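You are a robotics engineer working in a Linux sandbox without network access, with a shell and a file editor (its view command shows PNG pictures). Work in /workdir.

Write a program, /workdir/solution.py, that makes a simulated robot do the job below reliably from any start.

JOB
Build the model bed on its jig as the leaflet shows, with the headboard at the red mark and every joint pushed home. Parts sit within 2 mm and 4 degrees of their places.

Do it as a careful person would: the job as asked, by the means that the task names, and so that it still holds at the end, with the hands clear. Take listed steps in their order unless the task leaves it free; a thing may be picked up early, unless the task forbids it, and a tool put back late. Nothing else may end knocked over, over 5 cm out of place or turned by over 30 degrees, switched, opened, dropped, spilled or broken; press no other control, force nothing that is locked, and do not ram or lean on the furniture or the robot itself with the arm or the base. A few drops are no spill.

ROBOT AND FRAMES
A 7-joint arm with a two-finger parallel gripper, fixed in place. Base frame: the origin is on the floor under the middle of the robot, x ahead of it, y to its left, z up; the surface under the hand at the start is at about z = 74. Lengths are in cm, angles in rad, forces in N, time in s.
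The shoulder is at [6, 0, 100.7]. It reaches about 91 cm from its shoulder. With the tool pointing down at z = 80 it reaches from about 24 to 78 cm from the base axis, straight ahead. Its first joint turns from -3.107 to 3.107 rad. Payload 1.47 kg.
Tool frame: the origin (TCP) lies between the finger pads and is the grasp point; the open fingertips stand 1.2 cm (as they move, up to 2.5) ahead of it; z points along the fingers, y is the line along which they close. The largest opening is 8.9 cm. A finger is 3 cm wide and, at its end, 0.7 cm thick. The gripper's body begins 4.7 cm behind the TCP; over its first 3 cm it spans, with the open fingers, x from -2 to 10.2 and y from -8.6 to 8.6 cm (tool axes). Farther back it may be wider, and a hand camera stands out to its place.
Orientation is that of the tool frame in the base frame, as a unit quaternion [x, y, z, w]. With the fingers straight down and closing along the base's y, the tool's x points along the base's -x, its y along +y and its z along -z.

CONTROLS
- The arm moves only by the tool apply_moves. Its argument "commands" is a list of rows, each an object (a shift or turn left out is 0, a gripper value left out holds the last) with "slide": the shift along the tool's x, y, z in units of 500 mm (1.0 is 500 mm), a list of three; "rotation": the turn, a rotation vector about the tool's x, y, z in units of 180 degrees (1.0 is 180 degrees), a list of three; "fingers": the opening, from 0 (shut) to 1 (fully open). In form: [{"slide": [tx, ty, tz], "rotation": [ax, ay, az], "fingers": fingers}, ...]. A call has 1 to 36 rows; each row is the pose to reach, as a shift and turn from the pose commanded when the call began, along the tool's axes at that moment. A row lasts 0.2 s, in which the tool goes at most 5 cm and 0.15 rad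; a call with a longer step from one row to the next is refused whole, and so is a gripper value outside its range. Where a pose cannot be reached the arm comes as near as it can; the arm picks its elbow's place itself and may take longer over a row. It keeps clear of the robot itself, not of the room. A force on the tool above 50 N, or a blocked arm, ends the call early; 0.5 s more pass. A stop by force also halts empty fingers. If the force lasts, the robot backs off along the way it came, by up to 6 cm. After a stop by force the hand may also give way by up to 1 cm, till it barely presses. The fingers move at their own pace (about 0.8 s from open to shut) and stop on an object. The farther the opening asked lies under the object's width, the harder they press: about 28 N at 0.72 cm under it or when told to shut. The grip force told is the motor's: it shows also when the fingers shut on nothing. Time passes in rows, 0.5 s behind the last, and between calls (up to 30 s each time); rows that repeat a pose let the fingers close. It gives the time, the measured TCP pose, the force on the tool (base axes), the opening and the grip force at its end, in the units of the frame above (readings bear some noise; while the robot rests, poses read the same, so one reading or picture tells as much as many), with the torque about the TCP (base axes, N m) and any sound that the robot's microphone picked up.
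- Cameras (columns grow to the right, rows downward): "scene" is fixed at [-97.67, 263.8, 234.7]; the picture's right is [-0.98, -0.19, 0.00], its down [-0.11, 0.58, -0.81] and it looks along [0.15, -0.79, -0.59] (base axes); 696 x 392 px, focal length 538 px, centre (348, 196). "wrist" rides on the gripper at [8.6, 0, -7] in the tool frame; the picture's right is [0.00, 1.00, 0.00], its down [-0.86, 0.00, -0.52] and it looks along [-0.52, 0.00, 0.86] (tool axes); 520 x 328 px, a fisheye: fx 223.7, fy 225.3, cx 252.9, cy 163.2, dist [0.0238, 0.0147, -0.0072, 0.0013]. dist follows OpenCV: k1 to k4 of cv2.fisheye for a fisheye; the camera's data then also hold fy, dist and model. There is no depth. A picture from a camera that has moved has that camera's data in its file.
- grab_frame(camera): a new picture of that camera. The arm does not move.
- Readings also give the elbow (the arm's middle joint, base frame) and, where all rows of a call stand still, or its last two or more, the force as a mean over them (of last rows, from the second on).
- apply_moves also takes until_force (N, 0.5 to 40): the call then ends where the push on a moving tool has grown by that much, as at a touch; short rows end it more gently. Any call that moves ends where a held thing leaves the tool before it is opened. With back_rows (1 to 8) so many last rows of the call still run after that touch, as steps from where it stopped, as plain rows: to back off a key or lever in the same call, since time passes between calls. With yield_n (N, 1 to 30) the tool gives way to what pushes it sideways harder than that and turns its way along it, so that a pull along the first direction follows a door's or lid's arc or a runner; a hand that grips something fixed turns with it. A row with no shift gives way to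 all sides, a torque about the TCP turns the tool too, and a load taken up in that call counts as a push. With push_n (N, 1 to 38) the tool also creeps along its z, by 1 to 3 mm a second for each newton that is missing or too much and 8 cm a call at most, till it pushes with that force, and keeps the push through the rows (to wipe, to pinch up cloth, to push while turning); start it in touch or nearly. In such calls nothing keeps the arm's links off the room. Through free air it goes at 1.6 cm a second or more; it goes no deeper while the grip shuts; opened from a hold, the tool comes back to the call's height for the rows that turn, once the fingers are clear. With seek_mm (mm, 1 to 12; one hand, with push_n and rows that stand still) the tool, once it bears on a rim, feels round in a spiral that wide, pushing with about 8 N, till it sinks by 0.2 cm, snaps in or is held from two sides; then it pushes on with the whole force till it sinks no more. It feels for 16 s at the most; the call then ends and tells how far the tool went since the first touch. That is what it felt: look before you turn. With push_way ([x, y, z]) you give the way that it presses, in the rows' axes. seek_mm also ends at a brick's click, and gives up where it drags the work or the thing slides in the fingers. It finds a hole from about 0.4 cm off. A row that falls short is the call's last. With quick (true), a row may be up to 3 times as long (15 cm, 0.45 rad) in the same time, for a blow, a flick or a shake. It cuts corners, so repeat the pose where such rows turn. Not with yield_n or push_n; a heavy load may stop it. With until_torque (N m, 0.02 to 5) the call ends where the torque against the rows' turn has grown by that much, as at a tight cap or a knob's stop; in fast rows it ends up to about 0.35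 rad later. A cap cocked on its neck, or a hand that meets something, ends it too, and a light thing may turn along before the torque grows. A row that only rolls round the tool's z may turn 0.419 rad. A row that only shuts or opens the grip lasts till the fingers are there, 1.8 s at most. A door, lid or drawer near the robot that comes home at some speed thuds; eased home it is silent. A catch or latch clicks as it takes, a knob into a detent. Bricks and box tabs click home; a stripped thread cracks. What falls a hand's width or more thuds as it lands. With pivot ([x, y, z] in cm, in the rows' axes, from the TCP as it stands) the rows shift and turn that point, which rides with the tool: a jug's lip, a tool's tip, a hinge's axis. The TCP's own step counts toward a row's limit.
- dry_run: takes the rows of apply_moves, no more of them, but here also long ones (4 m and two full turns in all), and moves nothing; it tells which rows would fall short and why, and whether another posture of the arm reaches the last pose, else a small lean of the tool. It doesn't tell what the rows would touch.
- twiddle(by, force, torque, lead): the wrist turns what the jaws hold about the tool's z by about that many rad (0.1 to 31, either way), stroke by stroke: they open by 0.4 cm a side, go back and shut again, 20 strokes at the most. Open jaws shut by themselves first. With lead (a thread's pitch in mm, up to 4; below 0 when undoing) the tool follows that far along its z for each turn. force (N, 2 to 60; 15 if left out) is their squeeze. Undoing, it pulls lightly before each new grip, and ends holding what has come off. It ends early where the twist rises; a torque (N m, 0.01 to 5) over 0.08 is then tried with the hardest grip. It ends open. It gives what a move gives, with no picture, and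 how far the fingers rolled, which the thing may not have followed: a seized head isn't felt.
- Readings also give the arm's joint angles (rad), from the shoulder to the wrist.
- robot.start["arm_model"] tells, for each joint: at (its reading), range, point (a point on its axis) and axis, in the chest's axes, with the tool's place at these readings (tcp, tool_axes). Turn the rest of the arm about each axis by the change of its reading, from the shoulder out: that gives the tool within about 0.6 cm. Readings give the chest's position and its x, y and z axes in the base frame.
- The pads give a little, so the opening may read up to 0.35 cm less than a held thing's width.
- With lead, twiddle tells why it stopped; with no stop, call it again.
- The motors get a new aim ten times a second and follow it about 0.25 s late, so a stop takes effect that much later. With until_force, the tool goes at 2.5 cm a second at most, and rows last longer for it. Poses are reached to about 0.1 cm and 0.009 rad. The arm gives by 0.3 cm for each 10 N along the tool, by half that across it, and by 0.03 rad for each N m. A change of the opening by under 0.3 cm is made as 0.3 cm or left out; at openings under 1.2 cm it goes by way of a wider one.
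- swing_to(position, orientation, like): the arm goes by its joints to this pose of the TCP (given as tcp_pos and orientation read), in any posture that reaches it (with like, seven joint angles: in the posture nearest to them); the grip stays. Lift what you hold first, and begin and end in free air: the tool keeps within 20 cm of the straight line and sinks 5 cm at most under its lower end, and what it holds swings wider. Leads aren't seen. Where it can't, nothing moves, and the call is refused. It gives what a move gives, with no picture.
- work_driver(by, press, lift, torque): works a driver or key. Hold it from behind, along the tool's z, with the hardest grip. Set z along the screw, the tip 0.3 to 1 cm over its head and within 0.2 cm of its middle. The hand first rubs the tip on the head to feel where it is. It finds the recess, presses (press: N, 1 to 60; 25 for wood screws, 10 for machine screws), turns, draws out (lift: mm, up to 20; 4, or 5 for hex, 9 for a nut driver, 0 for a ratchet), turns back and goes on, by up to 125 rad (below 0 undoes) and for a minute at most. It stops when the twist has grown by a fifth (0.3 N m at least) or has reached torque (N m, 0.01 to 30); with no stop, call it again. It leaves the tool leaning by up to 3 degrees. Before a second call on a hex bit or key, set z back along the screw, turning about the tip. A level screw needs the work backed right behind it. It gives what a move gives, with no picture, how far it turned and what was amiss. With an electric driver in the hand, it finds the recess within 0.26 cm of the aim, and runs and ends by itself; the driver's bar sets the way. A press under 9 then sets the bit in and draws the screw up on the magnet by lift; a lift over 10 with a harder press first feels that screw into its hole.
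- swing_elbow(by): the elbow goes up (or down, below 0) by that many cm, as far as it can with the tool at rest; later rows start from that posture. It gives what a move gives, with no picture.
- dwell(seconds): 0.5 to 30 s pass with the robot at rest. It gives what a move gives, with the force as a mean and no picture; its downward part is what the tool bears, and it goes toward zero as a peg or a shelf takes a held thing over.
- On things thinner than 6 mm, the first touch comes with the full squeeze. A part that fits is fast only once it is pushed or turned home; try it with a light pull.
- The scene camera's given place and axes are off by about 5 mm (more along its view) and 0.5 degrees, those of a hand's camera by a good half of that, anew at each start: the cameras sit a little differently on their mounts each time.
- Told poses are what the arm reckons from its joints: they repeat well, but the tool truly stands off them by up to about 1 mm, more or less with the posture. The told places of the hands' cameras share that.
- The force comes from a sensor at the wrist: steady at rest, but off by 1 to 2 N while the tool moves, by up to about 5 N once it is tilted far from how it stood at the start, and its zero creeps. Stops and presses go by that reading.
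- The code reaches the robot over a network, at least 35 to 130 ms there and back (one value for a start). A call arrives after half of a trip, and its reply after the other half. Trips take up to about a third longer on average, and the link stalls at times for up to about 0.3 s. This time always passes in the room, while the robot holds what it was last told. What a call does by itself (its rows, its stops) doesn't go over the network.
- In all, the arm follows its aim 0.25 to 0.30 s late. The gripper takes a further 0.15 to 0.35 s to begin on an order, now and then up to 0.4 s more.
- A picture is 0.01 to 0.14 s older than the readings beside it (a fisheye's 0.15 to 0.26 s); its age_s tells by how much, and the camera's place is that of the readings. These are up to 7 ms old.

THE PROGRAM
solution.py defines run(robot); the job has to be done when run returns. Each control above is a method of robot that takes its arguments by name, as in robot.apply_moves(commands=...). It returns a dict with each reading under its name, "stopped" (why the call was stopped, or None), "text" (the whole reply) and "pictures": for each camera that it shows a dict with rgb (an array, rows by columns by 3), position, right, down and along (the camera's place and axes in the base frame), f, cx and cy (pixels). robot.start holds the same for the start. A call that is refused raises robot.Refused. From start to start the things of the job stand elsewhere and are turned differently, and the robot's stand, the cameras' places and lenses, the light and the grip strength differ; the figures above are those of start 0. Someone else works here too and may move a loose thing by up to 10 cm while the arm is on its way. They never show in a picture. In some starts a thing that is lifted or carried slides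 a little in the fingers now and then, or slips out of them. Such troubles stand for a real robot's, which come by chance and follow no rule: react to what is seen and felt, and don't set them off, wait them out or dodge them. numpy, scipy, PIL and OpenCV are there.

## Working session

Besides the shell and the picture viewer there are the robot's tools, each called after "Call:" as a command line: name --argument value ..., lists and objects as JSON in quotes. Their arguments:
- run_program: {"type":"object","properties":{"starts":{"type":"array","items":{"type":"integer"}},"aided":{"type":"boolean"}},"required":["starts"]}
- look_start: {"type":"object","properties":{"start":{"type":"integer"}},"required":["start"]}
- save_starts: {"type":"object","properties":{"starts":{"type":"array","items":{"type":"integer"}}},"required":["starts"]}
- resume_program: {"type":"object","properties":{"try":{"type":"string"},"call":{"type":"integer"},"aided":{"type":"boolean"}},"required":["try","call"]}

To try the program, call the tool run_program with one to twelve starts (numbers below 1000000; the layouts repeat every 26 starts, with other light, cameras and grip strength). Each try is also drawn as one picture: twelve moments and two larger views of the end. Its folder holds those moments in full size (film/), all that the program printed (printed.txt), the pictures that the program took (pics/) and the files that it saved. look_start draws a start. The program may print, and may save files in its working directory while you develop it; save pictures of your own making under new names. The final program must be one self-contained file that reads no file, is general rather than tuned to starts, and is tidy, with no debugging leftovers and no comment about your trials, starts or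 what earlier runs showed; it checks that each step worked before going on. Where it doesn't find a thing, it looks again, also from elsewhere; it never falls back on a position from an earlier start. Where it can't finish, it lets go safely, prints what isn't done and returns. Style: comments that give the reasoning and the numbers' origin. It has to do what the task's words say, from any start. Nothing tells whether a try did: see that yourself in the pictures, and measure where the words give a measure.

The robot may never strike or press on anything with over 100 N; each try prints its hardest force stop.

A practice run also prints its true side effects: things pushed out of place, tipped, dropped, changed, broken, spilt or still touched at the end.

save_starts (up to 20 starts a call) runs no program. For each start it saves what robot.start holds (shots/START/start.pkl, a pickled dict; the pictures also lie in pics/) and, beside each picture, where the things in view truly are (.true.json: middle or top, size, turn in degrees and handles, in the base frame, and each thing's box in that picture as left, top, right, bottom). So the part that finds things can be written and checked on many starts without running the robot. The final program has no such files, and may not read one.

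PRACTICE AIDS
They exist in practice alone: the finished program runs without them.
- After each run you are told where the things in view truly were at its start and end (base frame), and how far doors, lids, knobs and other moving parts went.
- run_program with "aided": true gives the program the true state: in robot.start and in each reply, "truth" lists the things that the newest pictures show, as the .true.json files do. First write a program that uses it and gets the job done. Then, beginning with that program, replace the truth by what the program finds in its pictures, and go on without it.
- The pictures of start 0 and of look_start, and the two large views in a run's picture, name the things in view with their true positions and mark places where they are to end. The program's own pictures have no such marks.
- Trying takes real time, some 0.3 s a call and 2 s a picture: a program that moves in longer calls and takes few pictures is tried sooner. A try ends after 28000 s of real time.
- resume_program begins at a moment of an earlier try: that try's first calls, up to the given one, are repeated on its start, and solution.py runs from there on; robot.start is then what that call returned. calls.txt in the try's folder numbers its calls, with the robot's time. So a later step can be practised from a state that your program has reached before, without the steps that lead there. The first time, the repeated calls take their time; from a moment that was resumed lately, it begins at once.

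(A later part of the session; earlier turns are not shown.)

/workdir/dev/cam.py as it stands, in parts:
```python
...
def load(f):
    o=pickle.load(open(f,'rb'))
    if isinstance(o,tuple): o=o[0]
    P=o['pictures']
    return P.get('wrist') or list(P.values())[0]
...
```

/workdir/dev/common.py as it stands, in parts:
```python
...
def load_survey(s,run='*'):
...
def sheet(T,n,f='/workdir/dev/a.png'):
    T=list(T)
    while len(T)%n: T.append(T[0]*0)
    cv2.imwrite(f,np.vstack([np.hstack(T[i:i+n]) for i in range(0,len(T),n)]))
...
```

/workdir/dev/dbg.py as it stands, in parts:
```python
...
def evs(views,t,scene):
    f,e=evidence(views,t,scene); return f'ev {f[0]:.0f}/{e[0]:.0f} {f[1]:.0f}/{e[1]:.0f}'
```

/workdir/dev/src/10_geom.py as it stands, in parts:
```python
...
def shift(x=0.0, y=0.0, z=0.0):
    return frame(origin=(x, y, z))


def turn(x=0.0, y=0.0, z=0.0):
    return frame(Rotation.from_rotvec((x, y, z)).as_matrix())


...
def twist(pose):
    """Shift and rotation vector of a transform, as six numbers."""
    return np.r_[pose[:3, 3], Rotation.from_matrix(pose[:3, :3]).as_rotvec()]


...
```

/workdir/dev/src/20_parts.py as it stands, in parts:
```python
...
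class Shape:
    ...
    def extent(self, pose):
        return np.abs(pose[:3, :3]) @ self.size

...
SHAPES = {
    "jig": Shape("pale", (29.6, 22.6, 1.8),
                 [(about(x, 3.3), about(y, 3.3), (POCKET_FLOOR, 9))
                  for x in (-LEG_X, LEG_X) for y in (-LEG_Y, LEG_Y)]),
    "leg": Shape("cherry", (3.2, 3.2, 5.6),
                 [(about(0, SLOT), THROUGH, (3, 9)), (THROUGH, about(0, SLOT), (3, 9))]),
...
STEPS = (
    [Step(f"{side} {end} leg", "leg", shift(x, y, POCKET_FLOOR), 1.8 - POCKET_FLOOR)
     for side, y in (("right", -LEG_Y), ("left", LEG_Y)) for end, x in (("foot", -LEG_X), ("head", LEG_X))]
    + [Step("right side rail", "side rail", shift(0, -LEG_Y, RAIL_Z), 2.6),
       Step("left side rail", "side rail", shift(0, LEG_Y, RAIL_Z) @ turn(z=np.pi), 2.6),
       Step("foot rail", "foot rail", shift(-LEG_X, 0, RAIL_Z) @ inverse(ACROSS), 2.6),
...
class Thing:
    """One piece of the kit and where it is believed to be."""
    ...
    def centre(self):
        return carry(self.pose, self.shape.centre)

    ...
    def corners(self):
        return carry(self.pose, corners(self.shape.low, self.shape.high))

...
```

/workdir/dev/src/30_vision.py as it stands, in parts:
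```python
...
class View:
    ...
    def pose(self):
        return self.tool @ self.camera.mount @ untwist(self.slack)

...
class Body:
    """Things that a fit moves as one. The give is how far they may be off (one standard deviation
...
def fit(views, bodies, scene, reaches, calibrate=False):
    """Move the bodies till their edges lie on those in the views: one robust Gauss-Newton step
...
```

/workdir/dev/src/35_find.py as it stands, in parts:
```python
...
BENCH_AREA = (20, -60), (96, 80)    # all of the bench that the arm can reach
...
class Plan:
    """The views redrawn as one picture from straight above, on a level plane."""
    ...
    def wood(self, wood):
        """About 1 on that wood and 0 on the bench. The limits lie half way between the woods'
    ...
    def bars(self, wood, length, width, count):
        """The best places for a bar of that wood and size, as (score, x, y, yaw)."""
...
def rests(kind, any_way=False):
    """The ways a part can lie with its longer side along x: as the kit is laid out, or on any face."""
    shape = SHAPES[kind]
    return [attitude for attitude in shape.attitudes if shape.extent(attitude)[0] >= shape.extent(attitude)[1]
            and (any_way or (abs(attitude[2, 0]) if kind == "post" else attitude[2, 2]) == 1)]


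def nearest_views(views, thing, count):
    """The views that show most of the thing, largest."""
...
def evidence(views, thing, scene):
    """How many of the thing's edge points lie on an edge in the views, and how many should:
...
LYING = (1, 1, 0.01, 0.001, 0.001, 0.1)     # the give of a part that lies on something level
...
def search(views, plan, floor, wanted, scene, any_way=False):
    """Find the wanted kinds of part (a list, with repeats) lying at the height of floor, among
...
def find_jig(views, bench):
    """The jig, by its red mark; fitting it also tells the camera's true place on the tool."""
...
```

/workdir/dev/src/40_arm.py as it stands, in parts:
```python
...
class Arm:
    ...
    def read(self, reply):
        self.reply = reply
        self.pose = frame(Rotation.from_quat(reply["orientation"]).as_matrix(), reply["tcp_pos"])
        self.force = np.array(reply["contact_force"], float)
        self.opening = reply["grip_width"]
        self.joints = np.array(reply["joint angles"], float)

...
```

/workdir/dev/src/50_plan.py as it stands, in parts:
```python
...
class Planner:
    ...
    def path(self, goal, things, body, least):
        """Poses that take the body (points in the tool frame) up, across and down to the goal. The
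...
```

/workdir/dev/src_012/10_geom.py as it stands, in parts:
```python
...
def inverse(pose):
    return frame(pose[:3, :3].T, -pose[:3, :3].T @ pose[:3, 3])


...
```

Call:
run_program --starts '[6,7,9,12,13,14]'

```text
start 6: the program ran to its end; ended at 678 s after 400 calls; force stops 0; side effects: none; picture: runs/020_start6/film.png
truly, at the start (base frame, cm): model leg middle [38.4, 44.6, 76.8], turned 7.0 degrees; model leg middle [32.5, 51.6, 76.8], turned -131.0 degrees; model leg middle [41.9, -2.4, 76.8], turned 167.0 degrees; model leg middle [33.3, -0.4, 76.8], turned -148.0 degrees; long side rail middle [31.2, 24.8, 75.3], turned -86.0 degrees; long side rail middle [38.1, 22.1, 75.3], turned -85.0 degrees; foot rail middle [55.4, 3.6, 75.3], turned 4.0 degrees; notched head rail middle [56.0, 41.1, 75.3], turned 172.0 degrees; centre beam middle [58.1, -1.6, 74.7], turned 1.0 degrees; model slat middle [55.0, -5.8, 74.5], turned -7.0 degrees; model slat middle [55.6, -10.6, 74.5], turned 179.0 degrees; model slat middle [35.1, -17.0, 74.5], turned -89.0 degrees; model slat middle [74.5, -14.1, 74.5], turned 42.0 degrees; model slat middle [58.9, 66.4, 74.5], turned -4.0 degrees; forked post middle [37.7, 56.0, 75.0], turned 0.0 degrees; forked post middle [40.5, -16.6, 75.0], turned 5.0 degrees
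truly, at the end (base frame, cm): model leg middle [45.3, 34.0, 77.8], turned -90.0 degrees; model leg middle [62.3, 34.1, 77.8], turned -180.0 degrees; model leg middle [62.3, 11.1, 77.8], turned -180.0 degrees; model leg middle [45.3, 11.1, 77.8], turned -180.0 degrees; long side rail middle [62.4, 22.6, 79.3], turned 90.0 degrees; long side rail middle [45.4, 22.5, 79.3], turned -90.0 degrees; foot rail middle [53.9, 11.1, 79.3], turned 0.0 degrees; notched head rail middle [53.9, 34.1, 79.3], turned -180.0 degrees; centre beam middle [53.9, 22.6, 79.3], turned 90.0 degrees; model slat middle [53.8, 15.0, 80.5], turned 0.0 degrees; model slat middle [53.9, 18.8, 80.5], turned -180.0 degrees; model slat middle [53.9, 22.6, 80.5], turned 0.0 degrees; model slat middle [53.9, 26.4, 80.5], turned 0.0 degrees; model slat middle [53.8, 30.2, 80.5], turned 0.0 degrees; forked post middle [48.4, 34.1, 83.8], turned -90.0 degrees; forked post middle [59.4, 34.1, 83.8], turned 90.0 degrees
The bed is built.

start 7: the program ran to its end; ended at 682 s after 398 calls; force stops 0; side effects: none; picture: runs/020_start7/film.png
truly, at the start (base frame, cm): model leg middle [43.8, 37.7, 76.8], turned 74.0 degrees; model leg middle [42.2, 54.9, 76.8], turned 128.0 degrees; model leg middle [42.9, -20.3, 76.8], turned -153.0 degrees; model leg middle [44.0, -9.6, 76.8], turned 81.0 degrees; long side rail middle [43.8, 9.3, 75.3], turned 79.0 degrees; long side rail middle [50.6, 9.6, 75.3], turned -92.0 degrees; foot rail middle [75.6, -6.4, 75.3], turned 6.0 degrees; notched head rail middle [62.6, 32.4, 75.3], turned -179.0 degrees; centre beam middle [61.6, -11.0, 74.7], turned 2.0 degrees; model slat middle [65.5, -16.0, 74.5], turned 1.0 degrees; model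 slat middle [64.5, -20.1, 74.5], turned -1.0 degrees; model slat middle [61.8, -24.2, 74.5], turned 5.0 degrees; model slat middle [65.0, -30.0, 74.5], turned -12.0 degrees; model slat middle [67.9, 56.2, 74.5], turned -4.0 degrees; forked post middle [48.3, 49.6, 75.0], turned 1.0 degrees; forked post middle [49.2, -25.6, 75.0], turned -7.0 degrees
truly, at the end (base frame, cm): model leg middle [55.3, 24.0, 77.8], turned 0.0 degrees; model leg middle [72.3, 24.0, 77.8], turned 90.0 degrees; model leg middle [55.3, 1.0, 77.8], turned -90.0 degrees; model leg middle [72.3, 1.0, 77.8], turned 90.0 degrees; long side rail middle [72.3, 12.5, 79.3], turned 90.0 degrees; long side rail middle [55.3, 12.5, 79.3], turned -90.0 degrees; foot rail middle [63.8, 1.0, 79.3], turned 0.0 degrees; notched head rail middle [63.9, 24.0, 79.3], turned 180.0 degrees; centre beam middle [63.9, 12.5, 79.3], turned 90.0 degrees; model slat middle [63.8, 8.7, 80.5], turned 0.0 degrees; model slat middle [63.8, 12.5, 80.5], turned 0.0 degrees; model slat middle [63.8, 16.3, 80.5], turned 0.0 degrees; model slat middle [63.8, 4.9, 80.5], turned 0.0 degrees; model slat middle [63.9, 20.1, 80.5], turned 0.0 degrees; forked post middle [58.4, 24.1, 83.8], turned -90.0 degrees; forked post middle [69.4, 24.1, 83.8], turned 90.0 degrees
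left foot leg: a part is not where it was
The bed is built.

start 9: the program ran to its end; ended at 909 s after 499 calls; force stops 0; side effects: none; picture: runs/020_start9/film.png
truly, at the start (base frame, cm): model leg middle [42.5, 23.0, 76.8], turned 180.0 degrees; model leg middle [41.1, 29.7, 76.8], turned -100.0 degrees; model leg middle [38.1, -25.0, 76.8], turned 153.0 degrees; model leg middle [37.3, -37.4, 76.8], turned 174.0 degrees; long side rail middle [36.7, 8.8, 75.3], turned 95.0 degrees; long side rail middle [42.6, -3.0, 75.3], turned -88.0 degrees; foot rail middle [56.8, -16.3, 75.3], turned -3.0 degrees; notched head rail middle [58.0, 21.0, 75.3], turned 178.0 degrees; centre beam middle [59.2, -20.4, 74.7], turned 0.0 degrees; model slat middle [72.7, -25.5, 74.5], turned 6.0 degrees; model slat middle [69.1, -33.2, 74.5], turned 7.0 degrees; model slat middle [53.0, -42.8, 74.5], turned -2.0 degrees; model slat middle [58.9, -38.3, 74.5], turned 178.0 degrees; model slat middle [52.3, 44.5, 74.5], turned 4.0 degrees; forked post middle [36.1, 38.9, 75.0], turned -2.0 degrees; forked post middle [44.7, -30.9, 75.0], turned 6.0 degrees
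truly, at the end (base frame, cm): model leg middle [67.3, 14.0, 77.8], turned -180.0 degrees; model leg middle [50.3, -9.0, 77.8], turned 180.0 degrees; model leg middle [67.3, -9.0, 77.8], turned 180.0 degrees; model leg middle [50.3, 14.0, 77.8], turned -180.0 degrees; long side rail middle [67.3, 2.5, 79.3], turned 90.0 degrees; long side rail middle [50.3, 2.5, 79.3], turned -90.0 degrees; foot rail middle [58.9, -9.0, 79.3], turned 0.0 degrees; notched head rail middle [58.8, 14.0, 79.3], turned 180.0 degrees; centre beam middle [58.9, 2.5, 79.3], turned 90.0 degrees; model slat middle [58.9, 2.5, 80.5], turned 0.0 degrees; model slat middle [58.9, 10.1, 80.5], turned 0.0 degrees; model slat middle [58.8, -1.3, 80.5], turned 0.0 degrees; model slat middle [58.9, 6.3, 80.5], turned 180.0 degrees; model slat middle [58.9, -5.1, 80.5], turned 0.0 degrees; forked post middle [53.4, 14.0, 83.8], turned -90.0 degrees; forked post middle [64.4, 14.0, 83.8], turned 90.0 degrees
slat 1: the grip missed
The bed is built.

start 12: the program ran to its end; ended at 664 s after 390 calls; force stops 0; side effects: none; picture: runs/020_start12/film.png
truly, at the start (base frame, cm): model leg middle [42.8, 36.6, 76.8], turned -140.0 degrees; model leg middle [41.9, 49.2, 76.8], turned 131.0 degrees; model leg middle [46.7, -13.2, 76.8], turned -117.0 degrees; model leg middle [41.8, -20.5, 76.8], turned -32.0 degrees; long side rail middle [42.5, 16.5, 75.3], turned 96.0 degrees; long side rail middle [47.6, 16.0, 75.3], turned -91.0 degrees; foot rail middle [57.4, -6.2, 75.3], turned 5.0 degrees; notched head rail middle [65.5, 30.8, 75.3], turned 177.0 degrees; centre beam middle [64.2, -10.4, 74.7], turned 0.0 degrees; model slat middle [64.9, -15.6, 74.5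], turned 1.0 degrees; model slat middle [62.1, -20.3, 74.5], turned 0.0 degrees; model slat middle [73.0, -23.8, 74.5], turned -179.0 degrees; model slat middle [67.1, -31.9, 74.5], turned 34.0 degrees; model slat middle [73.1, 53.8, 74.5], turned 1.0 degrees; forked post middle [48.2, 51.1, 75.0], turned -4.0 degrees; forked post middle [47.9, -26.4, 75.0], turned 11.0 degrees
truly, at the end (base frame, cm): model leg middle [72.3, 24.0, 77.8], turned -180.0 degrees; model leg middle [55.3, 24.0, 77.8], turned 90.0 degrees; model leg middle [55.3, 1.0, 77.8], turned -90.0 degrees; model leg middle [72.3, 1.0, 77.8], turned 0.0 degrees; long side rail middle [72.4, 12.5, 79.3], turned 90.0 degrees; long side rail middle [55.4, 12.5, 79.3], turned -90.0 degrees; foot rail middle [63.9, 1.0, 79.3], turned 0.0 degrees; notched head rail middle [63.9, 24.0, 79.3], turned -180.0 degrees; centre beam middle [63.9, 12.5, 79.3], turned 90.0 degrees; model slat middle [63.9, 4.9, 80.5], turned 0.0 degrees; model slat middle [63.9, 8.7, 80.5], turned 0.0 degrees; model slat middle [63.9, 16.3, 80.5], turned 180.0 degrees; model slat middle [63.9, 12.5, 80.5], turned 0.0 degrees; model slat middle [63.9, 20.1, 80.5], turned 0.0 degrees; forked post middle [58.4, 24.0, 83.8], turned -90.0 degrees; forked post middle [69.4, 24.0, 83.8], turned 90.0 degrees
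right head leg: a part is not where it was
The bed is built.

start 13: the program ran to its end; ended at 688 s after 395 calls; force stops 0; side effects: none; picture: runs/020_start13/film.png
truly, at the start (base frame, cm): model leg middle [37.0, 46.4, 76.8], turned 148.0 degrees; model leg middle [38.6, 33.0, 76.8], turned 159.0 degrees; model leg middle [44.1, -14.1, 76.8], turned 0.0 degrees; model leg middle [37.9, -23.6, 76.8], turned 14.0 degrees; long side rail middle [37.2, 12.1, 75.3], turned 82.0 degrees; long side rail middle [43.8, 16.0, 75.3], turned -90.0 degrees; foot rail middle [57.4, -5.8, 75.3], turned -4.0 degrees; notched head rail middle [58.6, 30.8, 75.3], turned -179.0 degrees; centre beam middle [59.5, -10.3, 74.7], turned 2.0 degrees; model slat middle [62.5, -14.4, 74.5], turned -2.0 degrees; model slat middle [61.2, -19.0, 74.5], turned -3.0 degrees; model slat middle [59.6, -22.9, 74.5], turned 1.0 degrees; model slat middle [60.5, -27.8, 74.5], turned 1.0 degrees; model slat middle [56.4, 56.7, 74.5], turned 2.0 degrees; forked post middle [43.1, 50.7, 75.0], turned -6.0 degrees; forked post middle [43.0, -23.9, 75.0], turned 0.0 degrees
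truly, at the end (base frame, cm): model leg middle [67.3, 1.0, 77.8], turned 90.0 degrees; model leg middle [50.3, 1.0, 77.8], turned 90.0 degrees; model leg middle [67.3, 24.0, 77.8], turned 0.0 degrees; model leg middle [50.3, 24.0, 77.8], turned 90.0 degrees; long side rail middle [67.3, 12.5, 79.3], turned 90.0 degrees; long side rail middle [50.3, 12.5, 79.3], turned -90.0 degrees; foot rail middle [58.8, 1.0, 79.3], turned 0.0 degrees; notched head rail middle [58.8, 24.0, 79.3], turned -180.0 degrees; centre beam middle [58.8, 12.5, 79.3], turned 90.0 degrees; model slat middle [58.8, 4.9, 80.5], turned 0.0 degrees; model slat middle [58.8, 8.7, 80.5], turned 0.0 degrees; model slat middle [58.8, 12.5, 80.5], turned 0.0 degrees; model slat middle [58.8, 16.3, 80.5], turned 0.0 degrees; model slat middle [58.8, 20.1, 80.5], turned 0.0 degrees; forked post middle [53.4, 24.0, 83.8], turned -90.0 degrees; forked post middle [64.4, 24.0, 83.8], turned 90.0 degrees
The bed is built.

start 14: the program ran to its end; ended at 686 s after 398 calls; force stops 0; side effects: none; picture: runs/020_start14/film.png
truly, at the start (base frame, cm): model leg middle [42.3, 37.7, 76.8], turned 60.0 degrees; model leg middle [36.3, 33.3, 76.8], turned 118.0 degrees; model leg middle [38.2, -14.1, 76.8], turned 84.0 degrees; model leg middle [35.8, -8.4, 76.8], turned -154.0 degrees; long side rail middle [36.9, 13.2, 75.3], turned 93.0 degrees; long side rail middle [41.4, 4.6, 75.3], turned -94.0 degrees; foot rail middle [55.7, -7.0, 75.3], turned -1.0 degrees; notched head rail middle [59.6, 30.6, 75.3], turned 176.0 degrees; centre beam middle [59.2, -10.4, 74.7], turned 0.0 degrees; model slat middle [58.3, -15.8, 74.5], turned -1.0 degrees; model slat middle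 [61.1, -19.1, 74.5], turned 0.0 degrees; model slat middle [56.7, -23.7, 74.5], turned 8.0 degrees; model slat middle [60.1, -30.1, 74.5], turned 178.0 degrees; model slat middle [57.4, 56.4, 74.5], turned -5.0 degrees; forked post middle [41.9, 50.2, 75.0], turned 12.0 degrees; forked post middle [38.9, -26.0, 75.0], turned -21.0 degrees
truly, at the end (base frame, cm): model leg middle [67.3, 1.1, 77.8], turned 0.0 degrees; model leg middle [50.3, 1.1, 77.8], turned 90.0 degrees; model leg middle [67.3, 24.1, 77.8], turned 90.0 degrees; model leg middle [50.3, 24.1, 77.8], turned 180.0 degrees; long side rail middle [67.3, 12.6, 79.3], turned 90.0 degrees; long side rail middle [50.3, 12.6, 79.3], turned -90.0 degrees; foot rail middle [58.8, 1.1, 79.3], turned 0.0 degrees; notched head rail middle [58.9, 24.1, 79.3], turned -180.0 degrees; centre beam middle [58.8, 12.5, 79.3], turned 90.0 degrees; model slat middle [58.8, 12.6, 80.5], turned 0.0 degrees; model slat middle [58.8, 16.3, 80.5], turned 0.0 degrees; model slat middle [58.8, 8.8, 80.5], turned 0.0 degrees; model slat middle [58.8, 5.0, 80.5], turned 180.0 degrees; model slat middle [58.8, 20.2, 80.5], turned 0.0 degrees; forked post middle [64.3, 24.1, 83.8], turned -90.0 degrees; forked post middle [53.3, 24.1, 83.8], turned -90.0 degrees
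slat 2: the grip missed
right post: the part has slid in the fingers
The bed is built.
```

View /workdir/runs/020_start14/film.png

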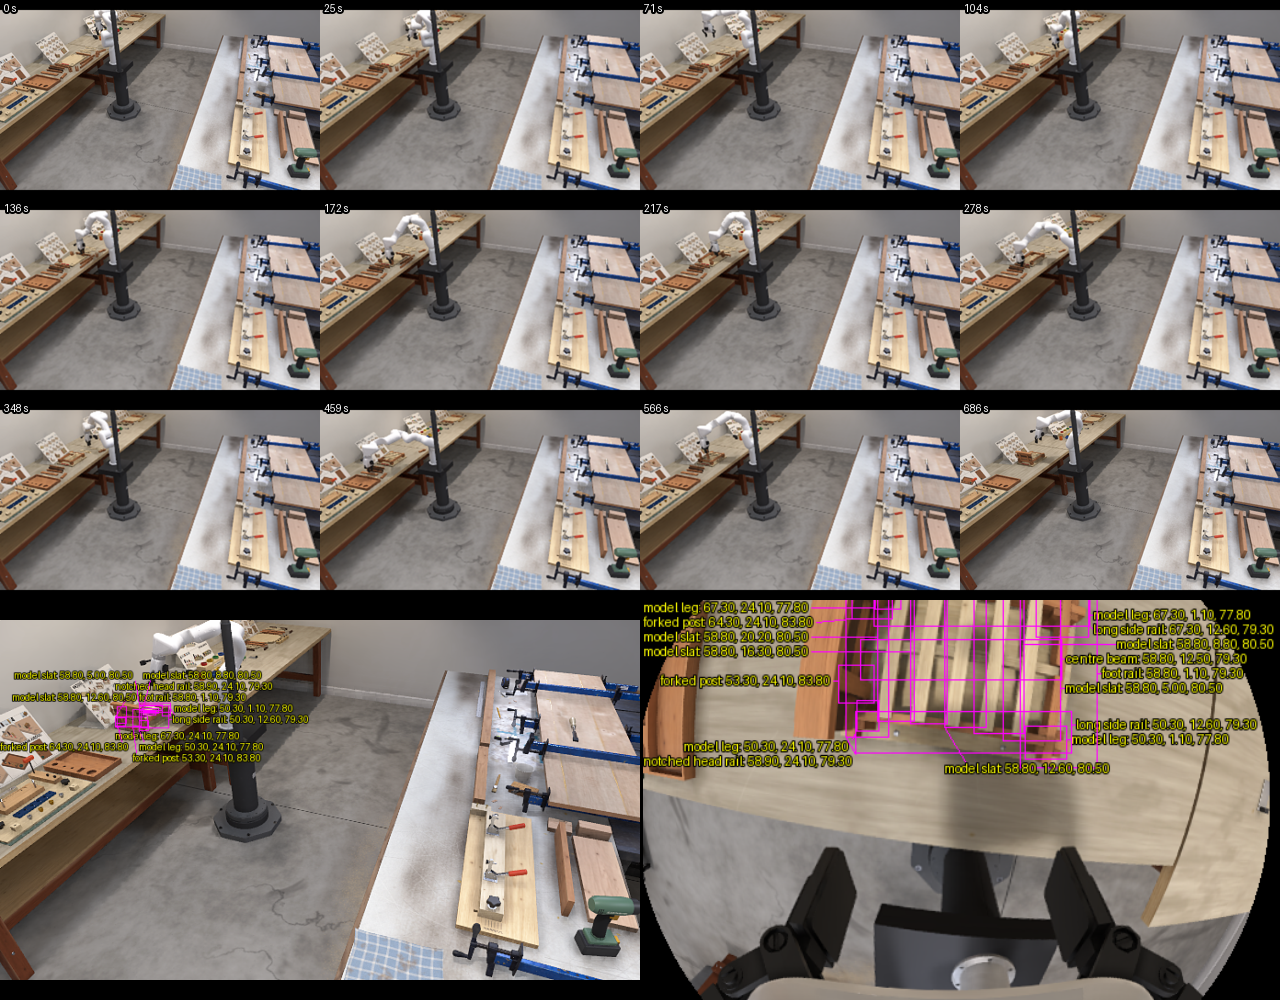

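```bash
cd /workdir; cp solution.py dev/sol_020.py; for s in 6 7 9 12 13 14; do echo == $s; grep -hE "^[a-z].* [0-9.]+$|EASE|SWING|TRAVEL|TROUBLE|SLID|DROP|FORGET|UNSEAT|find again|drag" runs/020_start$s/log.txt | awk '/^[a-z]/{h=$0;next}{if(h)print h;h="";print}' | cut -c1-125; done
```

```text
== 6
left head leg 135.6
  EASE wiggle [ 0.051  0.065 -0.113 -0.     0.001 -0.002] [-3.5 -1.8  7.4] 158.2 None
foot rail 212.8
  EASE wiggle [ 0.069  0.007 -0.082  0.002 -0.005 -0.002] [-2.6 -0.8  6.8] 233.6 None
head rail 237.7
  EASE wiggle [-0.045 -0.002 -0.046  0.004  0.006  0.004] [-2.3 -1.1  7.3] 260.6 None
slat 3 327.0
  EASE wiggle [-0.027 -0.056 -0.062 -0.004 -0.001 -0.002] [-2.4 -1.5  8.3] 348.9 None
slat 5 376.2
 drag slat [-4.619 -1.913  0.   ] stopped in row 6: th [0.032 0.031 0.026]
 find again [58.88  66.58  74.432] []
  SLID
  SWING [44.68 -2.32 84.05] [47.754 -5.442 83.647] [ 0.75  -0.185 -0.618  2.738 -1.564  0.675  2.267]
== 7
right foot leg 43.7
  EASE wiggle [ 0.015 -0.001  0.546 -0.002 -0.001 -0.001] [-4.9  0.1  7.6] 90.8 None
  EASE feel_round [-0.035  0.07  -0.024 -0.024  0.001 -0.005] [0.9 0.1 0.7] 99.0 stopped in row 3: it sank and bears again, o
right head leg 103.0
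  EASE wiggle [-0.021  0.006 -0.08  -0.002  0.    -0.002] [-4.6 -1.7  7.4] 127.3 None
left foot leg 131.4
 TROUBLE a part is not where it was
left foot leg 135.8
 find again [43.717 37.76  76.642] []
left foot leg 150.1
  EASE wiggle [-0.071  0.049 -0.078 -0.002 -0.001  0.   ] [-2.2  0.   6.7] 174.4 None
left head leg 178.3
  EASE wiggle [0.041 0.07  0.558 0.001 0.005 0.004] [-4.8 -2.   6.9] 199.5 None
  EASE feel_round [ 0.002  0.12  -0.082 -0.007  0.001  0.   ] [ 0.2 -0.4  1.2] 203.6 stopped in row 3: it sank and bears agai
slat 1 315.4
  EASE wiggle [-0.185 -0.017  0.147 -0.003  0.002 -0.003] [-2.2  0.3  6.6] 337.8 None
  EASE feel_round [ 0.386 -0.028  0.036 -0.003 -0.006  0.003] [2.  0.  0.3] 348.4 stopped in row 3: it sank and bears again, 
slat 5 412.7
 drag slat [-4.619 -1.913  0.   ] stopped in row 6: th [0.079 0.095 0.057]
 find again [67.806 56.239 74.325] []
right post 461.8
  SWING [60.08 20.1  89.93] [ 48.869 -27.907  83.934] [ 1.11   0.281 -0.738  2.15   0.014  0.372  0.421]
  EASE wiggle [-0.046 -0.045 -0.122  0.     0.002  0.001] [-2.3 -0.4  7. ] 512.7 None
== 9
right foot leg 173.2
  SWING [49.38 17.06 95.18] [ 38.074 -25.07   85.862] [ 2.056 -0.527 -1.491  2.053 -0.574  1.199  2.208]
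  EASE wiggle [-0.019  0.035 -0.081 -0.001  0.005  0.005] [-1.8  0.3  6. ] 231.4 None
right head leg 235.4
  EASE wiggle [-0.002 -0.014 -0.029  0.004 -0.003  0.002] [-4.2 -0.8  6.6] 260.3 None
left foot leg 264.9
  EASE wiggle [-0.039  0.047 -0.084  0.002 -0.001  0.002] [-4.  -0.9  7.4] 288.0 None
left head leg 292.2
  EASE wiggle [ 0.073  0.036  0.59   0.    -0.001 -0.003] [-4.1  0.7  5.8] 317.6 None
  EASE feel_round [-0.017  0.137 -0.051 -0.006 -0.001 -0.011] [0.1 0.  1.2] 321.6 stopped in row 3: it sank and bears again, 
foot rail 375.2
  EASE wiggle [ 0.008 -0.084 -0.039 -0.003  0.    -0.001] [-3.9 -0.2  6.2] 398.9 None
slat 1 451.3
  SLID
 TROUBLE the grip missed
slat 1 465.6
  FORGET slat [ 58.899 -38.338  74.468] ev 241/602 1/43
 find again [ 60.709 -38.405  74.434] ['post']
 find again [ 60.709 -38.405  74.434] []
slat 4 578.5
  EASE wiggle [-0.09  -0.06  -0.11  -0.002  0.007 -0.002] [-2.9 -1.3  6.9] 601.7 None
left post 675.2
 drag post [8. 0. 0.] None [-0.009  0.009 -0.716]
 find again [64.498 35.807 74.988] ['post']
 find again [64.498 35.807 74.988] []
  SWING [50.33 58.34 92.13] [36.05  37.647 83.911] [ 0.698  0.707  0.387  1.368 -0.721  0.766  0.941]
  EASE wiggle [-0.187  0.012 -0.056  0.003  0.006 -0.004] [-1.2 -0.5  5.9] 785.7 None
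== 12
right head leg 92.0
 TROUBLE a part is not where it was
right head leg 97.4
 find again [42.887 36.596 76.712] []
right head leg 111.3
  EASE wiggle [ 0.046 -0.    -0.047 -0.001 -0.002  0.003] [-4.8 -1.4  7.1] 134.2 None
left foot leg 138.3
  EASE wiggle [-0.029  0.048  0.532 -0.001 -0.004  0.001] [-3.9  0.1  6.6] 160.4 None
  EASE feel_round [-0.029  0.148 -0.088 -0.005 -0.004  0.004] [-0.1  0.2  0.6] 164.3 stopped in row 3: it sank and bears agai
left head leg 168.3
  EASE wiggle [ 0.021  0.095 -0.064  0.003  0.    -0.002] [-5.4 -1.3  8.4] 191.4 None
slat 2 333.4
  EASE wiggle [-0.067 -0.013 -0.075 -0.004 -0.002  0.002] [-0.7 -0.3  6. ] 353.7 None
right post 445.7
  SWING [ 52.4  -14.15  89.03] [ 53.781 -15.614  91.393] [ 1.36   0.894 -1.604  2.705 -0.515 -0.391  1.468]
== 13
left head leg 140.0
  EASE wiggle [ 0.056  0.047  0.588  0.002 -0.003 -0.003] [-4.8 -0.9  7.9] 162.9 None
  EASE feel_round [ 0.015  0.148 -0.072 -0.006 -0.003  0.013] [ 0.1 -0.3  0. ] 167.6 stopped in row 3: it sank and bears agai
head rail 239.4
  EASE wiggle [-0.025  0.072  0.029  0.001 -0.006  0.   ] [-4.1 -2.7  8.1] 262.8 None
centre beam 266.9
  SLID
  EASE wiggle [-0.08  -0.107  0.332 -0.006  0.007 -0.002] [-1.2 -0.4  6.7] 291.8 None
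  EASE feel_round [ 0.308  0.174 -0.612 -0.005 -0.037 -0.01 ] [ 0.3 -0.2  1.1] 298.3 stopped in row 3: it sank and bears agai
slat 5 384.5
 drag slat [-1.061 -1.061  0.   ] stopped in row 5: th [ 0.051 -0.012  0.135]
 find again [56.443 56.771 74.307] []
right post 447.4
  SWING [ 42.94 -26.2   76.97] [ 46.721 -15.39   84.369] [-0.197  0.723 -0.719  1.836  0.82   1.407  0.243]
== 14
right foot leg 44.0
  SWING [52.62 10.47 95.07] [42.356 37.611 85.802] [-0.295  0.047  0.524  2.042 -0.028  1.056  1.639]
  EASE wiggle [-0.037  0.006 -0.072  0.001  0.001 -0.001] [-3.3 -0.1  6.1] 95.8 None
left foot leg 122.0
  EASE wiggle [ 0.004  0.044  0.573  0.001 -0.004  0.001] [-3.6  0.   7. ] 143.1 None
  EASE feel_round [-0.048  0.117  0.014 -0.017 -0.016  0.004] [0.1 0.4 0.6] 151.2 stopped in row 3: it sank and bears again, 
left head leg 155.5
  EASE wiggle [-0.001  0.049 -0.045 -0.002 -0.    -0.001] [-3.3 -0.7  6.7] 175.7 None
foot rail 223.4
  EASE wiggle [ 0.148 -0.018  1.096 -0.     0.     0.001] [-1.5  0.4  6.5] 244.7 None
  EASE feel_round [-0.032 -0.058 -0.183 -0.    -0.01   0.009] [-0.9 -0.1  9.6] 263.6 None
head rail 267.6
  EASE wiggle [-0.109 -0.037 -0.028  0.003  0.001  0.002] [-1.6 -0.9  6. ] 289.7 None
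slat 2 336.1
 TROUBLE the grip missed
slat 2 347.7
  FORGET slat [ 56.696 -23.807  74.455] ev 11/656 1/37
 find again [ 56.696 -23.807  74.455] []
slat 5 424.7
 drag slat [-2.772 -1.148  0.   ] stopped in row 6: th [0.089 0.045 0.114]
 find again [57.482 56.357 74.428] []
right post 475.8
  SLID
  SLID
 TROUBLE the part has slid in the fingers
left post 528.5
  SWING [64.31 24.17 95.62] [ 38.342 -27.023  84.003] [-0.119  0.721  0.813  1.251 -0.52   1.377 -0.915]
```

```bash
cd /workdir; head -8 runs/020_start9/log.txt | cut -c1-150; cat > dev/t_sv.py <<'E'
exec(open('/workdir/dev/ck.py').read())
s=int(sys.argv[2]); cam,V=load_survey(s,sys.argv[1]); n=int(sys.argv[3]) if len(sys.argv)>3 else 17
V=V[:n]; c=pickle.load(open(sorted(glob.glob(f'/workdir/runs/{sys.argv[1]}_start{s}/c0*.pkl'))[0],'rb')); jig=Thing(*c['jig']); bench=jig.pose[2,3]
P=Plan(V,*BENCH_AREA,bench+.9); t=time.time()
F=search(V,P,bench,[q.kind for q in STEPS],[jig]); print(len(F),time.time()-t)
for f in F:
    if 'leg'!=f.kind: print(f.kind,f.centre,evs(nearest_views(V,f,6),f,F+[jig]))
im=np.dstack([P.wood('pale'),P.wood('dark'),P.wood('cherry')])*255
im2=np.clip(np.exp(P.tint[...,2:3]+np.dstack([-P.tint[...,1],0*P.tint[...,1],P.tint[...,0]]))*150,0,255)
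I=[]
for a in (im,im2):
    a=cv2.resize(a.astype(np.uint8),None,fx=2,fy=2)
    for f in F: cv2.polylines(a,[cv2.convexHull(((f.corners()[:,:2]-P.low)/P.CELL*2).astype(np.int32))],True,(255,255,0),1)
    I.append(a.transpose(1,0,2)[::-1,::-1][150:].copy())
sheet(I,1)
E
python3 dev/t_sv.py 020 9
```

```text
survey 18
survey 19
survey 19
survey [58.811  2.474 73.988 -0.     0.001  1.57 ] [ 8.22   0.116 -6.729]
right foot leg 173.2
   <checkpoint step call 107>
  SWING [49.38 17.06 95.18] [ 38.074 -25.07   85.862] [ 2.056 -0.527 -1.491  2.053 -0.574  1.199  2.208]
  see leg True ev 125/152 37/42
20 11.571967363357544
head rail [58.027 21.017 75.283] ev 1078/1325 237/354
side rail [36.679  8.856 75.293] ev 1116/1612 291/383
side rail [42.667 -2.98  75.29 ] ev 1071/1563 324/425
dark plank [63.86  29.408 75.193] ev 982/1157 144/265
cherry plank [59.825 33.982 75.194] ev 959/1128 141/273
cherry plank [62.731 24.978 75.184] ev 871/1028 148/258
foot rail [ 56.837 -16.375  75.289] ev 862/1075 140/210
cap [62.25  38.881 74.698] ev 841/1025 73/103
beam [ 59.205 -20.454  74.689] ev 858/997 38/53
slat [52.346 44.506 74.489] ev 714/815 46/68
slat [ 72.666 -25.574  74.497] ev 697/792 50/71
slat [ 53.011 -42.863  74.497] ev 625/702 44/64
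slat [ 58.896 -38.365  74.496] ev 610/725 45/65
post [ 44.65  -30.969  74.984] ev 511/750 141/204
slat [ 69.086 -33.276  74.495] ev 547/710 34/51
post [36.074 38.891 74.984] ev 690/906 139/184
```

View /workdir/dev/a.png

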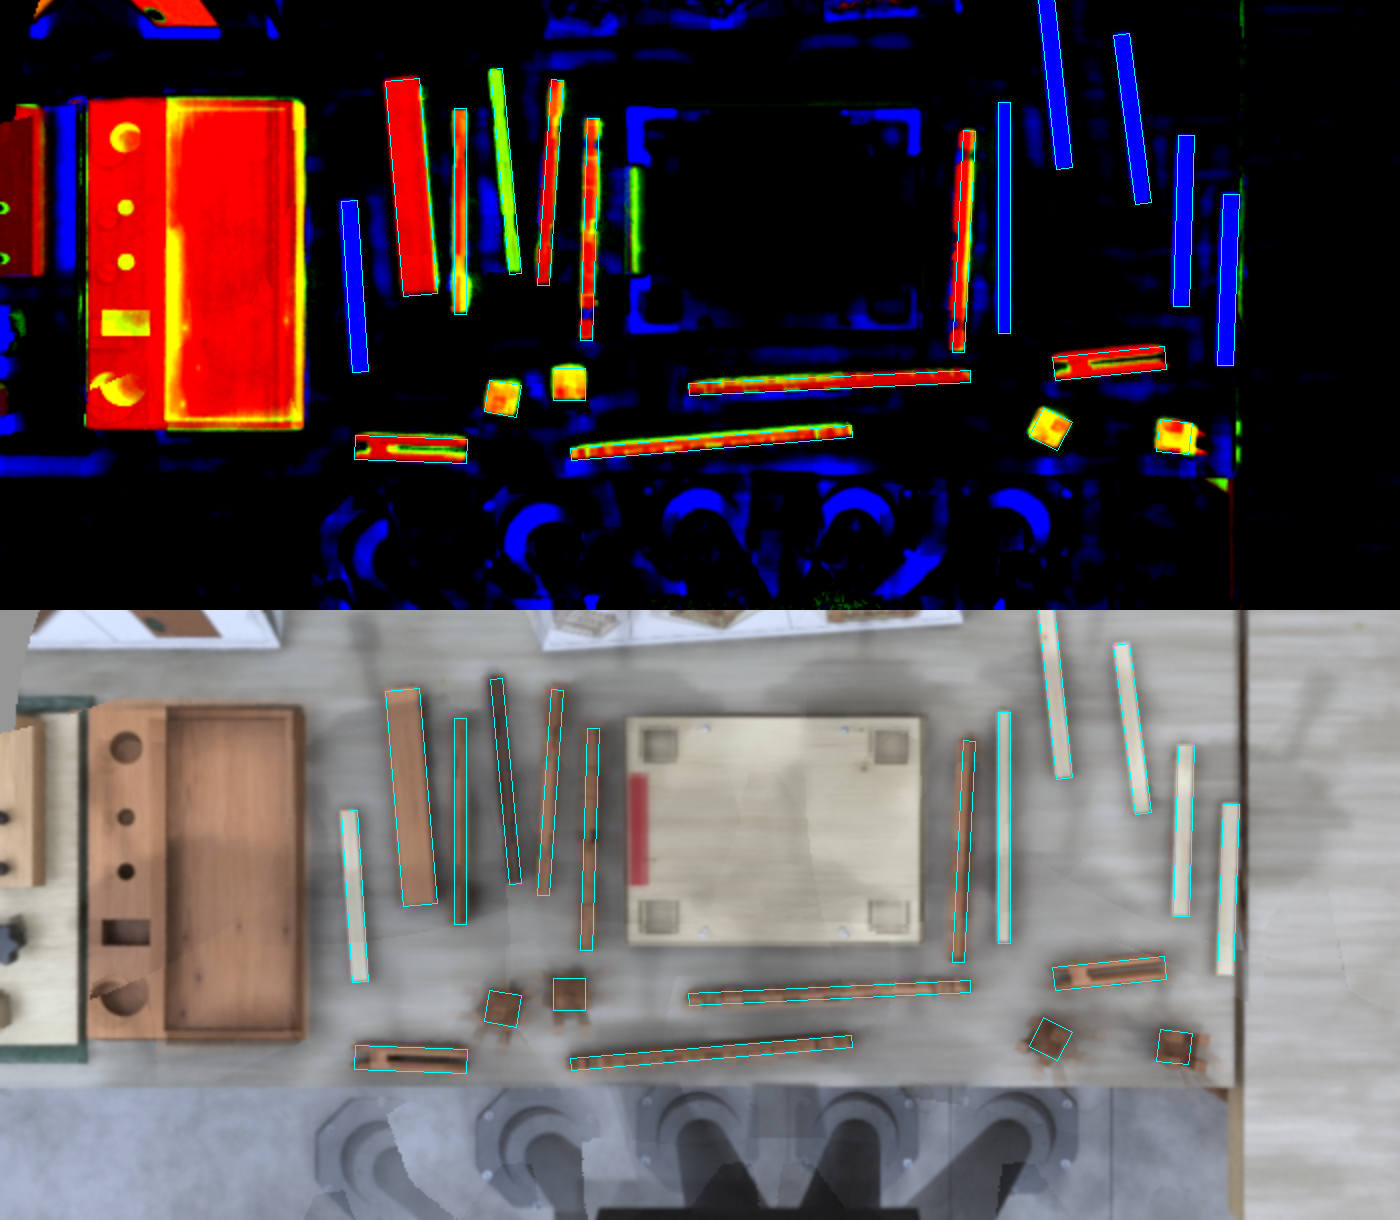

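```bash
cd /workdir; cat > dev/t_sv2.py <<'E'
exec(open('/workdir/dev/ck.py').read())
for d in sorted(glob.glob('/workdir/runs/'+sys.argv[1]))[int(sys.argv[2])::2]:
    run,s=os.path.basename(d).split('_start'); cam,V=load_survey(s,run); V=V[:17]; final=cam.mount.copy(); cam.mount=cam.told.copy()
    jig=find_jig(V,74)
    fit(V,[Body([jig],(1,1,.5,.001,.001,.1))],[jig],(12,10,8,6,5,4,3,3,2),calibrate=True)
    bench=jig.pose[2,3]; F=search(V,Plan(V,*BENCH_AREA,bench+.9),bench,[q.kind for q in STEPS],[jig])
    E=[(lambda f,e:(f.sum()/e.sum(),f[1]/e[1]))(*evidence(nearest_views(V,f,6),f,F+[jig])) for f in F]; E=np.array(E)
    print(run,s,len(F),'told',twist(inverse(final)@cam.told)[:3],'first',twist(inverse(final)@cam.mount),'min ev',E.min(0),F[E[:,0].argmin()].kind,'slack',np.abs([v.slack for v in V]).max(0)[:3].max().round(2),flush=True)
E
(python3 dev/t_sv2.py '0[12][07]_*' 0 > /tmp/a1 2>&1 &  python3 dev/t_sv2.py '0[12][07]_*' 1 > /tmp/a2 2>&1; wait); cat /tmp/a1 /tmp/a2 | cut -c1-190
```

```text
010 0 20 told [ 0.142 -0.269  0.202] first [ 0.014 -0.008  0.025  0.    -0.     0.   ] min ev [0.779 0.642] foot rail slack 0.03
017 10 19 told [ 0.15  -0.163  0.623] first [ 0.032 -0.038  0.097 -0.    -0.001  0.   ] min ev [0.731 0.585] post slack 0.03
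017 4 20 told [ 0.231 -0.141  0.412] first [-0.011 -0.029  0.109  0.     0.    -0.   ] min ev [0.657 0.525] leg slack 0.04
017 8 20 told [ 0.195 -0.214  0.294] first [ 0.049  0.006  0.061  0.    -0.001  0.001] min ev [0.732 0.577] side rail slack 0.05
020 13 20 told [-0.545  0.031 -0.082] first [-0.007  0.028 -0.035  0.     0.     0.   ] min ev [0.688 0.615] post slack 0.04
020 6 20 told [ 0.04  -0.252 -0.274] first [ 0.018  0.04   0.01   0.001 -0.001  0.   ] min ev [0.719 0.608] side rail slack 0.04
020 9 20 told [-0.138 -0.393 -0.371] first [ 0.078  0.065 -0.199  0.001 -0.     0.   ] min ev [0.655 0.515] leg slack 0.05
017 1 20 told [ 0.16  -0.03   0.278] first [ 0.006 -0.014  0.072  0.    -0.     0.   ] min ev [0.733 0.591] leg slack 0.07
017 12 20 told [-0.059 -0.565  0.487] first [ 0.013  0.002  0.077  0.001 -0.    -0.   ] min ev [0.718 0.58 ] post slack 0.03
017 5 20 told [ 0.109 -0.202 -0.271] first [ 0.009  0.007 -0.009  0.    -0.    -0.   ] min ev [0.655 0.637] leg slack 0.04
020 12 20 told [-0.062 -0.574  0.505] first [ 0.032  0.046  0.027  0.001 -0.001 -0.   ] min ev [0.683 0.585] post slack 0.03
020 14 20 told [0.025 0.056 0.033] first [ 0.014  0.012 -0.035 -0.    -0.    -0.   ] min ev [0.743 0.611] leg slack 0.04
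020 7 20 told [ 0.046 -0.022  0.146] first [ 0.022  0.005  0.031 -0.    -0.    -0.   ] min ev [0.668 0.571] post slack 0.06
```

```bash
cd /workdir; python3 - <<'E'
exec(open('/workdir/dev/ck.py').read())
c=pickle.load(open('runs/020_start9/c0107.pkl','rb'))
print([(k,Thing(k,p).centre.round(1)) for k,p in c['loose'] if k in('post','leg')])
for run,s,n in (('017',10,17),('020',9,51)):
    cam,V=load_survey(s,run); V=V[:n]; cam.mount=cam.told.copy()
    jig=find_jig(V,74)
    fit(V,[Body([jig],(1,1,.5,.001,.001,.1))],[jig],(12,10,8,6,5,4,3,3,2),calibrate=True)
    bench=jig.pose[2,3]; P=Plan(V,*BENCH_AREA,bench+.9); F=search(V,P,bench,[q.kind for q in STEPS],[jig])
    miss=list((collections.Counter(q.kind for q in STEPS)-collections.Counter(f.kind for f in F)))
    print(run,s,miss,[(f.centre.round(1)) for f in F if f.kind in miss])
    for kind in miss:
        sh=SHAPES[kind]
        for att in rests(kind):
            l,w,h=sh.extent(att)
            for sc,x,y,yaw in P.bars(sh.wood,l,w,4):
                t=Thing(kind,shift(x,y,bench+h/2)@turn(z=yaw)@att); near=nearest_views(V,t,6); ar=[t,jig]+F
                fit(near,[Body([t],LYING)],ar,(6,5,4,3,2,2)); print('  ',np.array([sc,x,y,yaw,h]),t.centre,evs(near,t,ar))
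E
```

```text
[('post', array([ 44.7, -31. ,  75. ])), ('leg', array([ 37.3, -37.4,  76.8])), ('leg', array([42.5, 23. , 76.8])), ('leg', array([ 38.1, -25.1,  76.8])), ('leg', array([41.1, 29.7, 76.8]))]
017 10 ['cherry plank'] [array([55., 40., 75.])]
   [ 0.501 55.8   79.4    3.107  2.4  ] [55.628 79.381 74.975] ev 178/544 32/164
   [ 0.501 42.8   79.     0.     2.4  ] [42.838 79.24  74.975] ev 207/555 37/189
   [ 0.481 43.4   65.     0.     2.4  ] [43.283 65.143 74.977] ev 288/849 44/236
   [ 0.454 65.8   79.     3.058  2.4  ] [65.868 79.081 74.975] ev 120/425 20/115
020 9 [] []
```

```bash
cd /workdir; python3 - <<'E'
exec(open('/workdir/dev/ck.py').read())
cam,V=load_survey(10,'017'); V=V[:17]
c=pickle.load(open(sorted(glob.glob('runs/017_start10/c0*.pkl'))[0],'rb')); bench=c['jig'][1][2,3]
P=Plan(V,*BENCH_AREA,bench+.9)
for kind in ('cherry plank','post','leg','foot rail'):
    sh=SHAPES[kind]; att=rests(kind)[0]; l,w,h=sh.extent(att)
    print(kind,[Thing(k,p).centre[:2].round() for k,p in c['loose'] if k==kind]); print(np.array(P.bars(sh.wood,l,w,16))[:,:3].round(2).tolist())
im=np.dstack([P.wood('pale'),P.wood('dark'),P.wood('cherry')])*255
im2=np.clip(np.exp(P.tint[...,2:3]+np.dstack([-P.tint[...,1],0*P.tint[...,1],P.tint[...,0]]))*150,0,255)
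sheet([cv2.resize(a.astype(np.uint8),None,fx=2,fy=2).transpose(1,0,2)[::-1,::-1][150:,:700].copy() for a in (im,im2)],2)
E
```

```text
cherry plank [array([55., 49.]), array([55., 40.])]
[[0.95, 54.8, 49.2], [0.94, 55.0, 40.0], [0.72, 59.2, -1.8], [0.67, 63.2, -2.0], [0.66, 46.2, 36.0], [0.66, 49.2, 36.0], [0.65, 33.4, 13.2], [0.65, 33.0, 21.2], [0.63, 47.6, 36.0], [0.61, 40.2, 7.6], [0.58, 40.0, 15.6], [0.53, 33.8, 69.6], [0.52, 32.8, 69.4], [0.51, 56.6, 55.6], [0.51, 33.0, 2.6], [0.5, 55.8, 79.4]]
post [array([41., 56.]), array([ 38., -15.])]
[[0.63, 41.2, 56.2], [0.59, 59.4, 49.2], [0.58, 37.4, -14.8], [0.57, 37.2, 40.8], [0.57, 50.2, 49.0], [0.56, 33.6, 8.6], [0.56, 33.2, -11.4], [0.55, 55.6, -1.8], [0.55, 32.6, 25.4], [0.54, 36.8, 60.4], [0.53, 66.8, -2.2], [0.53, 63.6, -2.2], [0.52, 53.8, 35.8], [0.52, 61.4, 55.6], [0.51, 38.6, 65.6], [0.51, 50.8, 54.2]]
leg [array([31., -6.]), array([37., 45.]), array([ 31., -11.]), array([33., 60.])]
[[0.97, 36.6, 44.6], [0.9, 32.8, 60.0], [0.83, 30.6, -6.2], [0.8, 59.8, -58.6], [0.72, 65.4, 55.8], [0.72, 74.4, 77.4], [0.69, 30.2, -11.6], [0.68, 47.2, 53.2], [0.55, 41.0, 60.0], [0.55, 63.0, 49.0], [0.55, 37.2, -11.6], [0.51, 34.2, 78.2], [0.5, 64.2, 78.2], [0.5, 46.8, 39.8], [0.49, 57.6, 49.2], [0.48, 41.2, 52.6]]
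foot rail [array([61., -2.])]
[[0.93, 61.2, -2.0], [0.91, 48.2, 36.0], [0.8, 54.6, 49.0], [0.78, 54.8, 40.0], [0.71, 56.0, 55.6], [0.67, 33.0, 20.4], [0.67, 56.4, 53.2], [0.67, 33.4, 69.0], [0.65, 33.2, 14.0], [0.62, 40.0, 15.0], [0.61, 58.2, -1.8], [0.61, 40.0, 8.6], [0.56, 64.4, -2.0], [0.56, 45.2, 36.0], [0.54, 51.4, 36.0], [0.5, 43.6, 79.2]]
```

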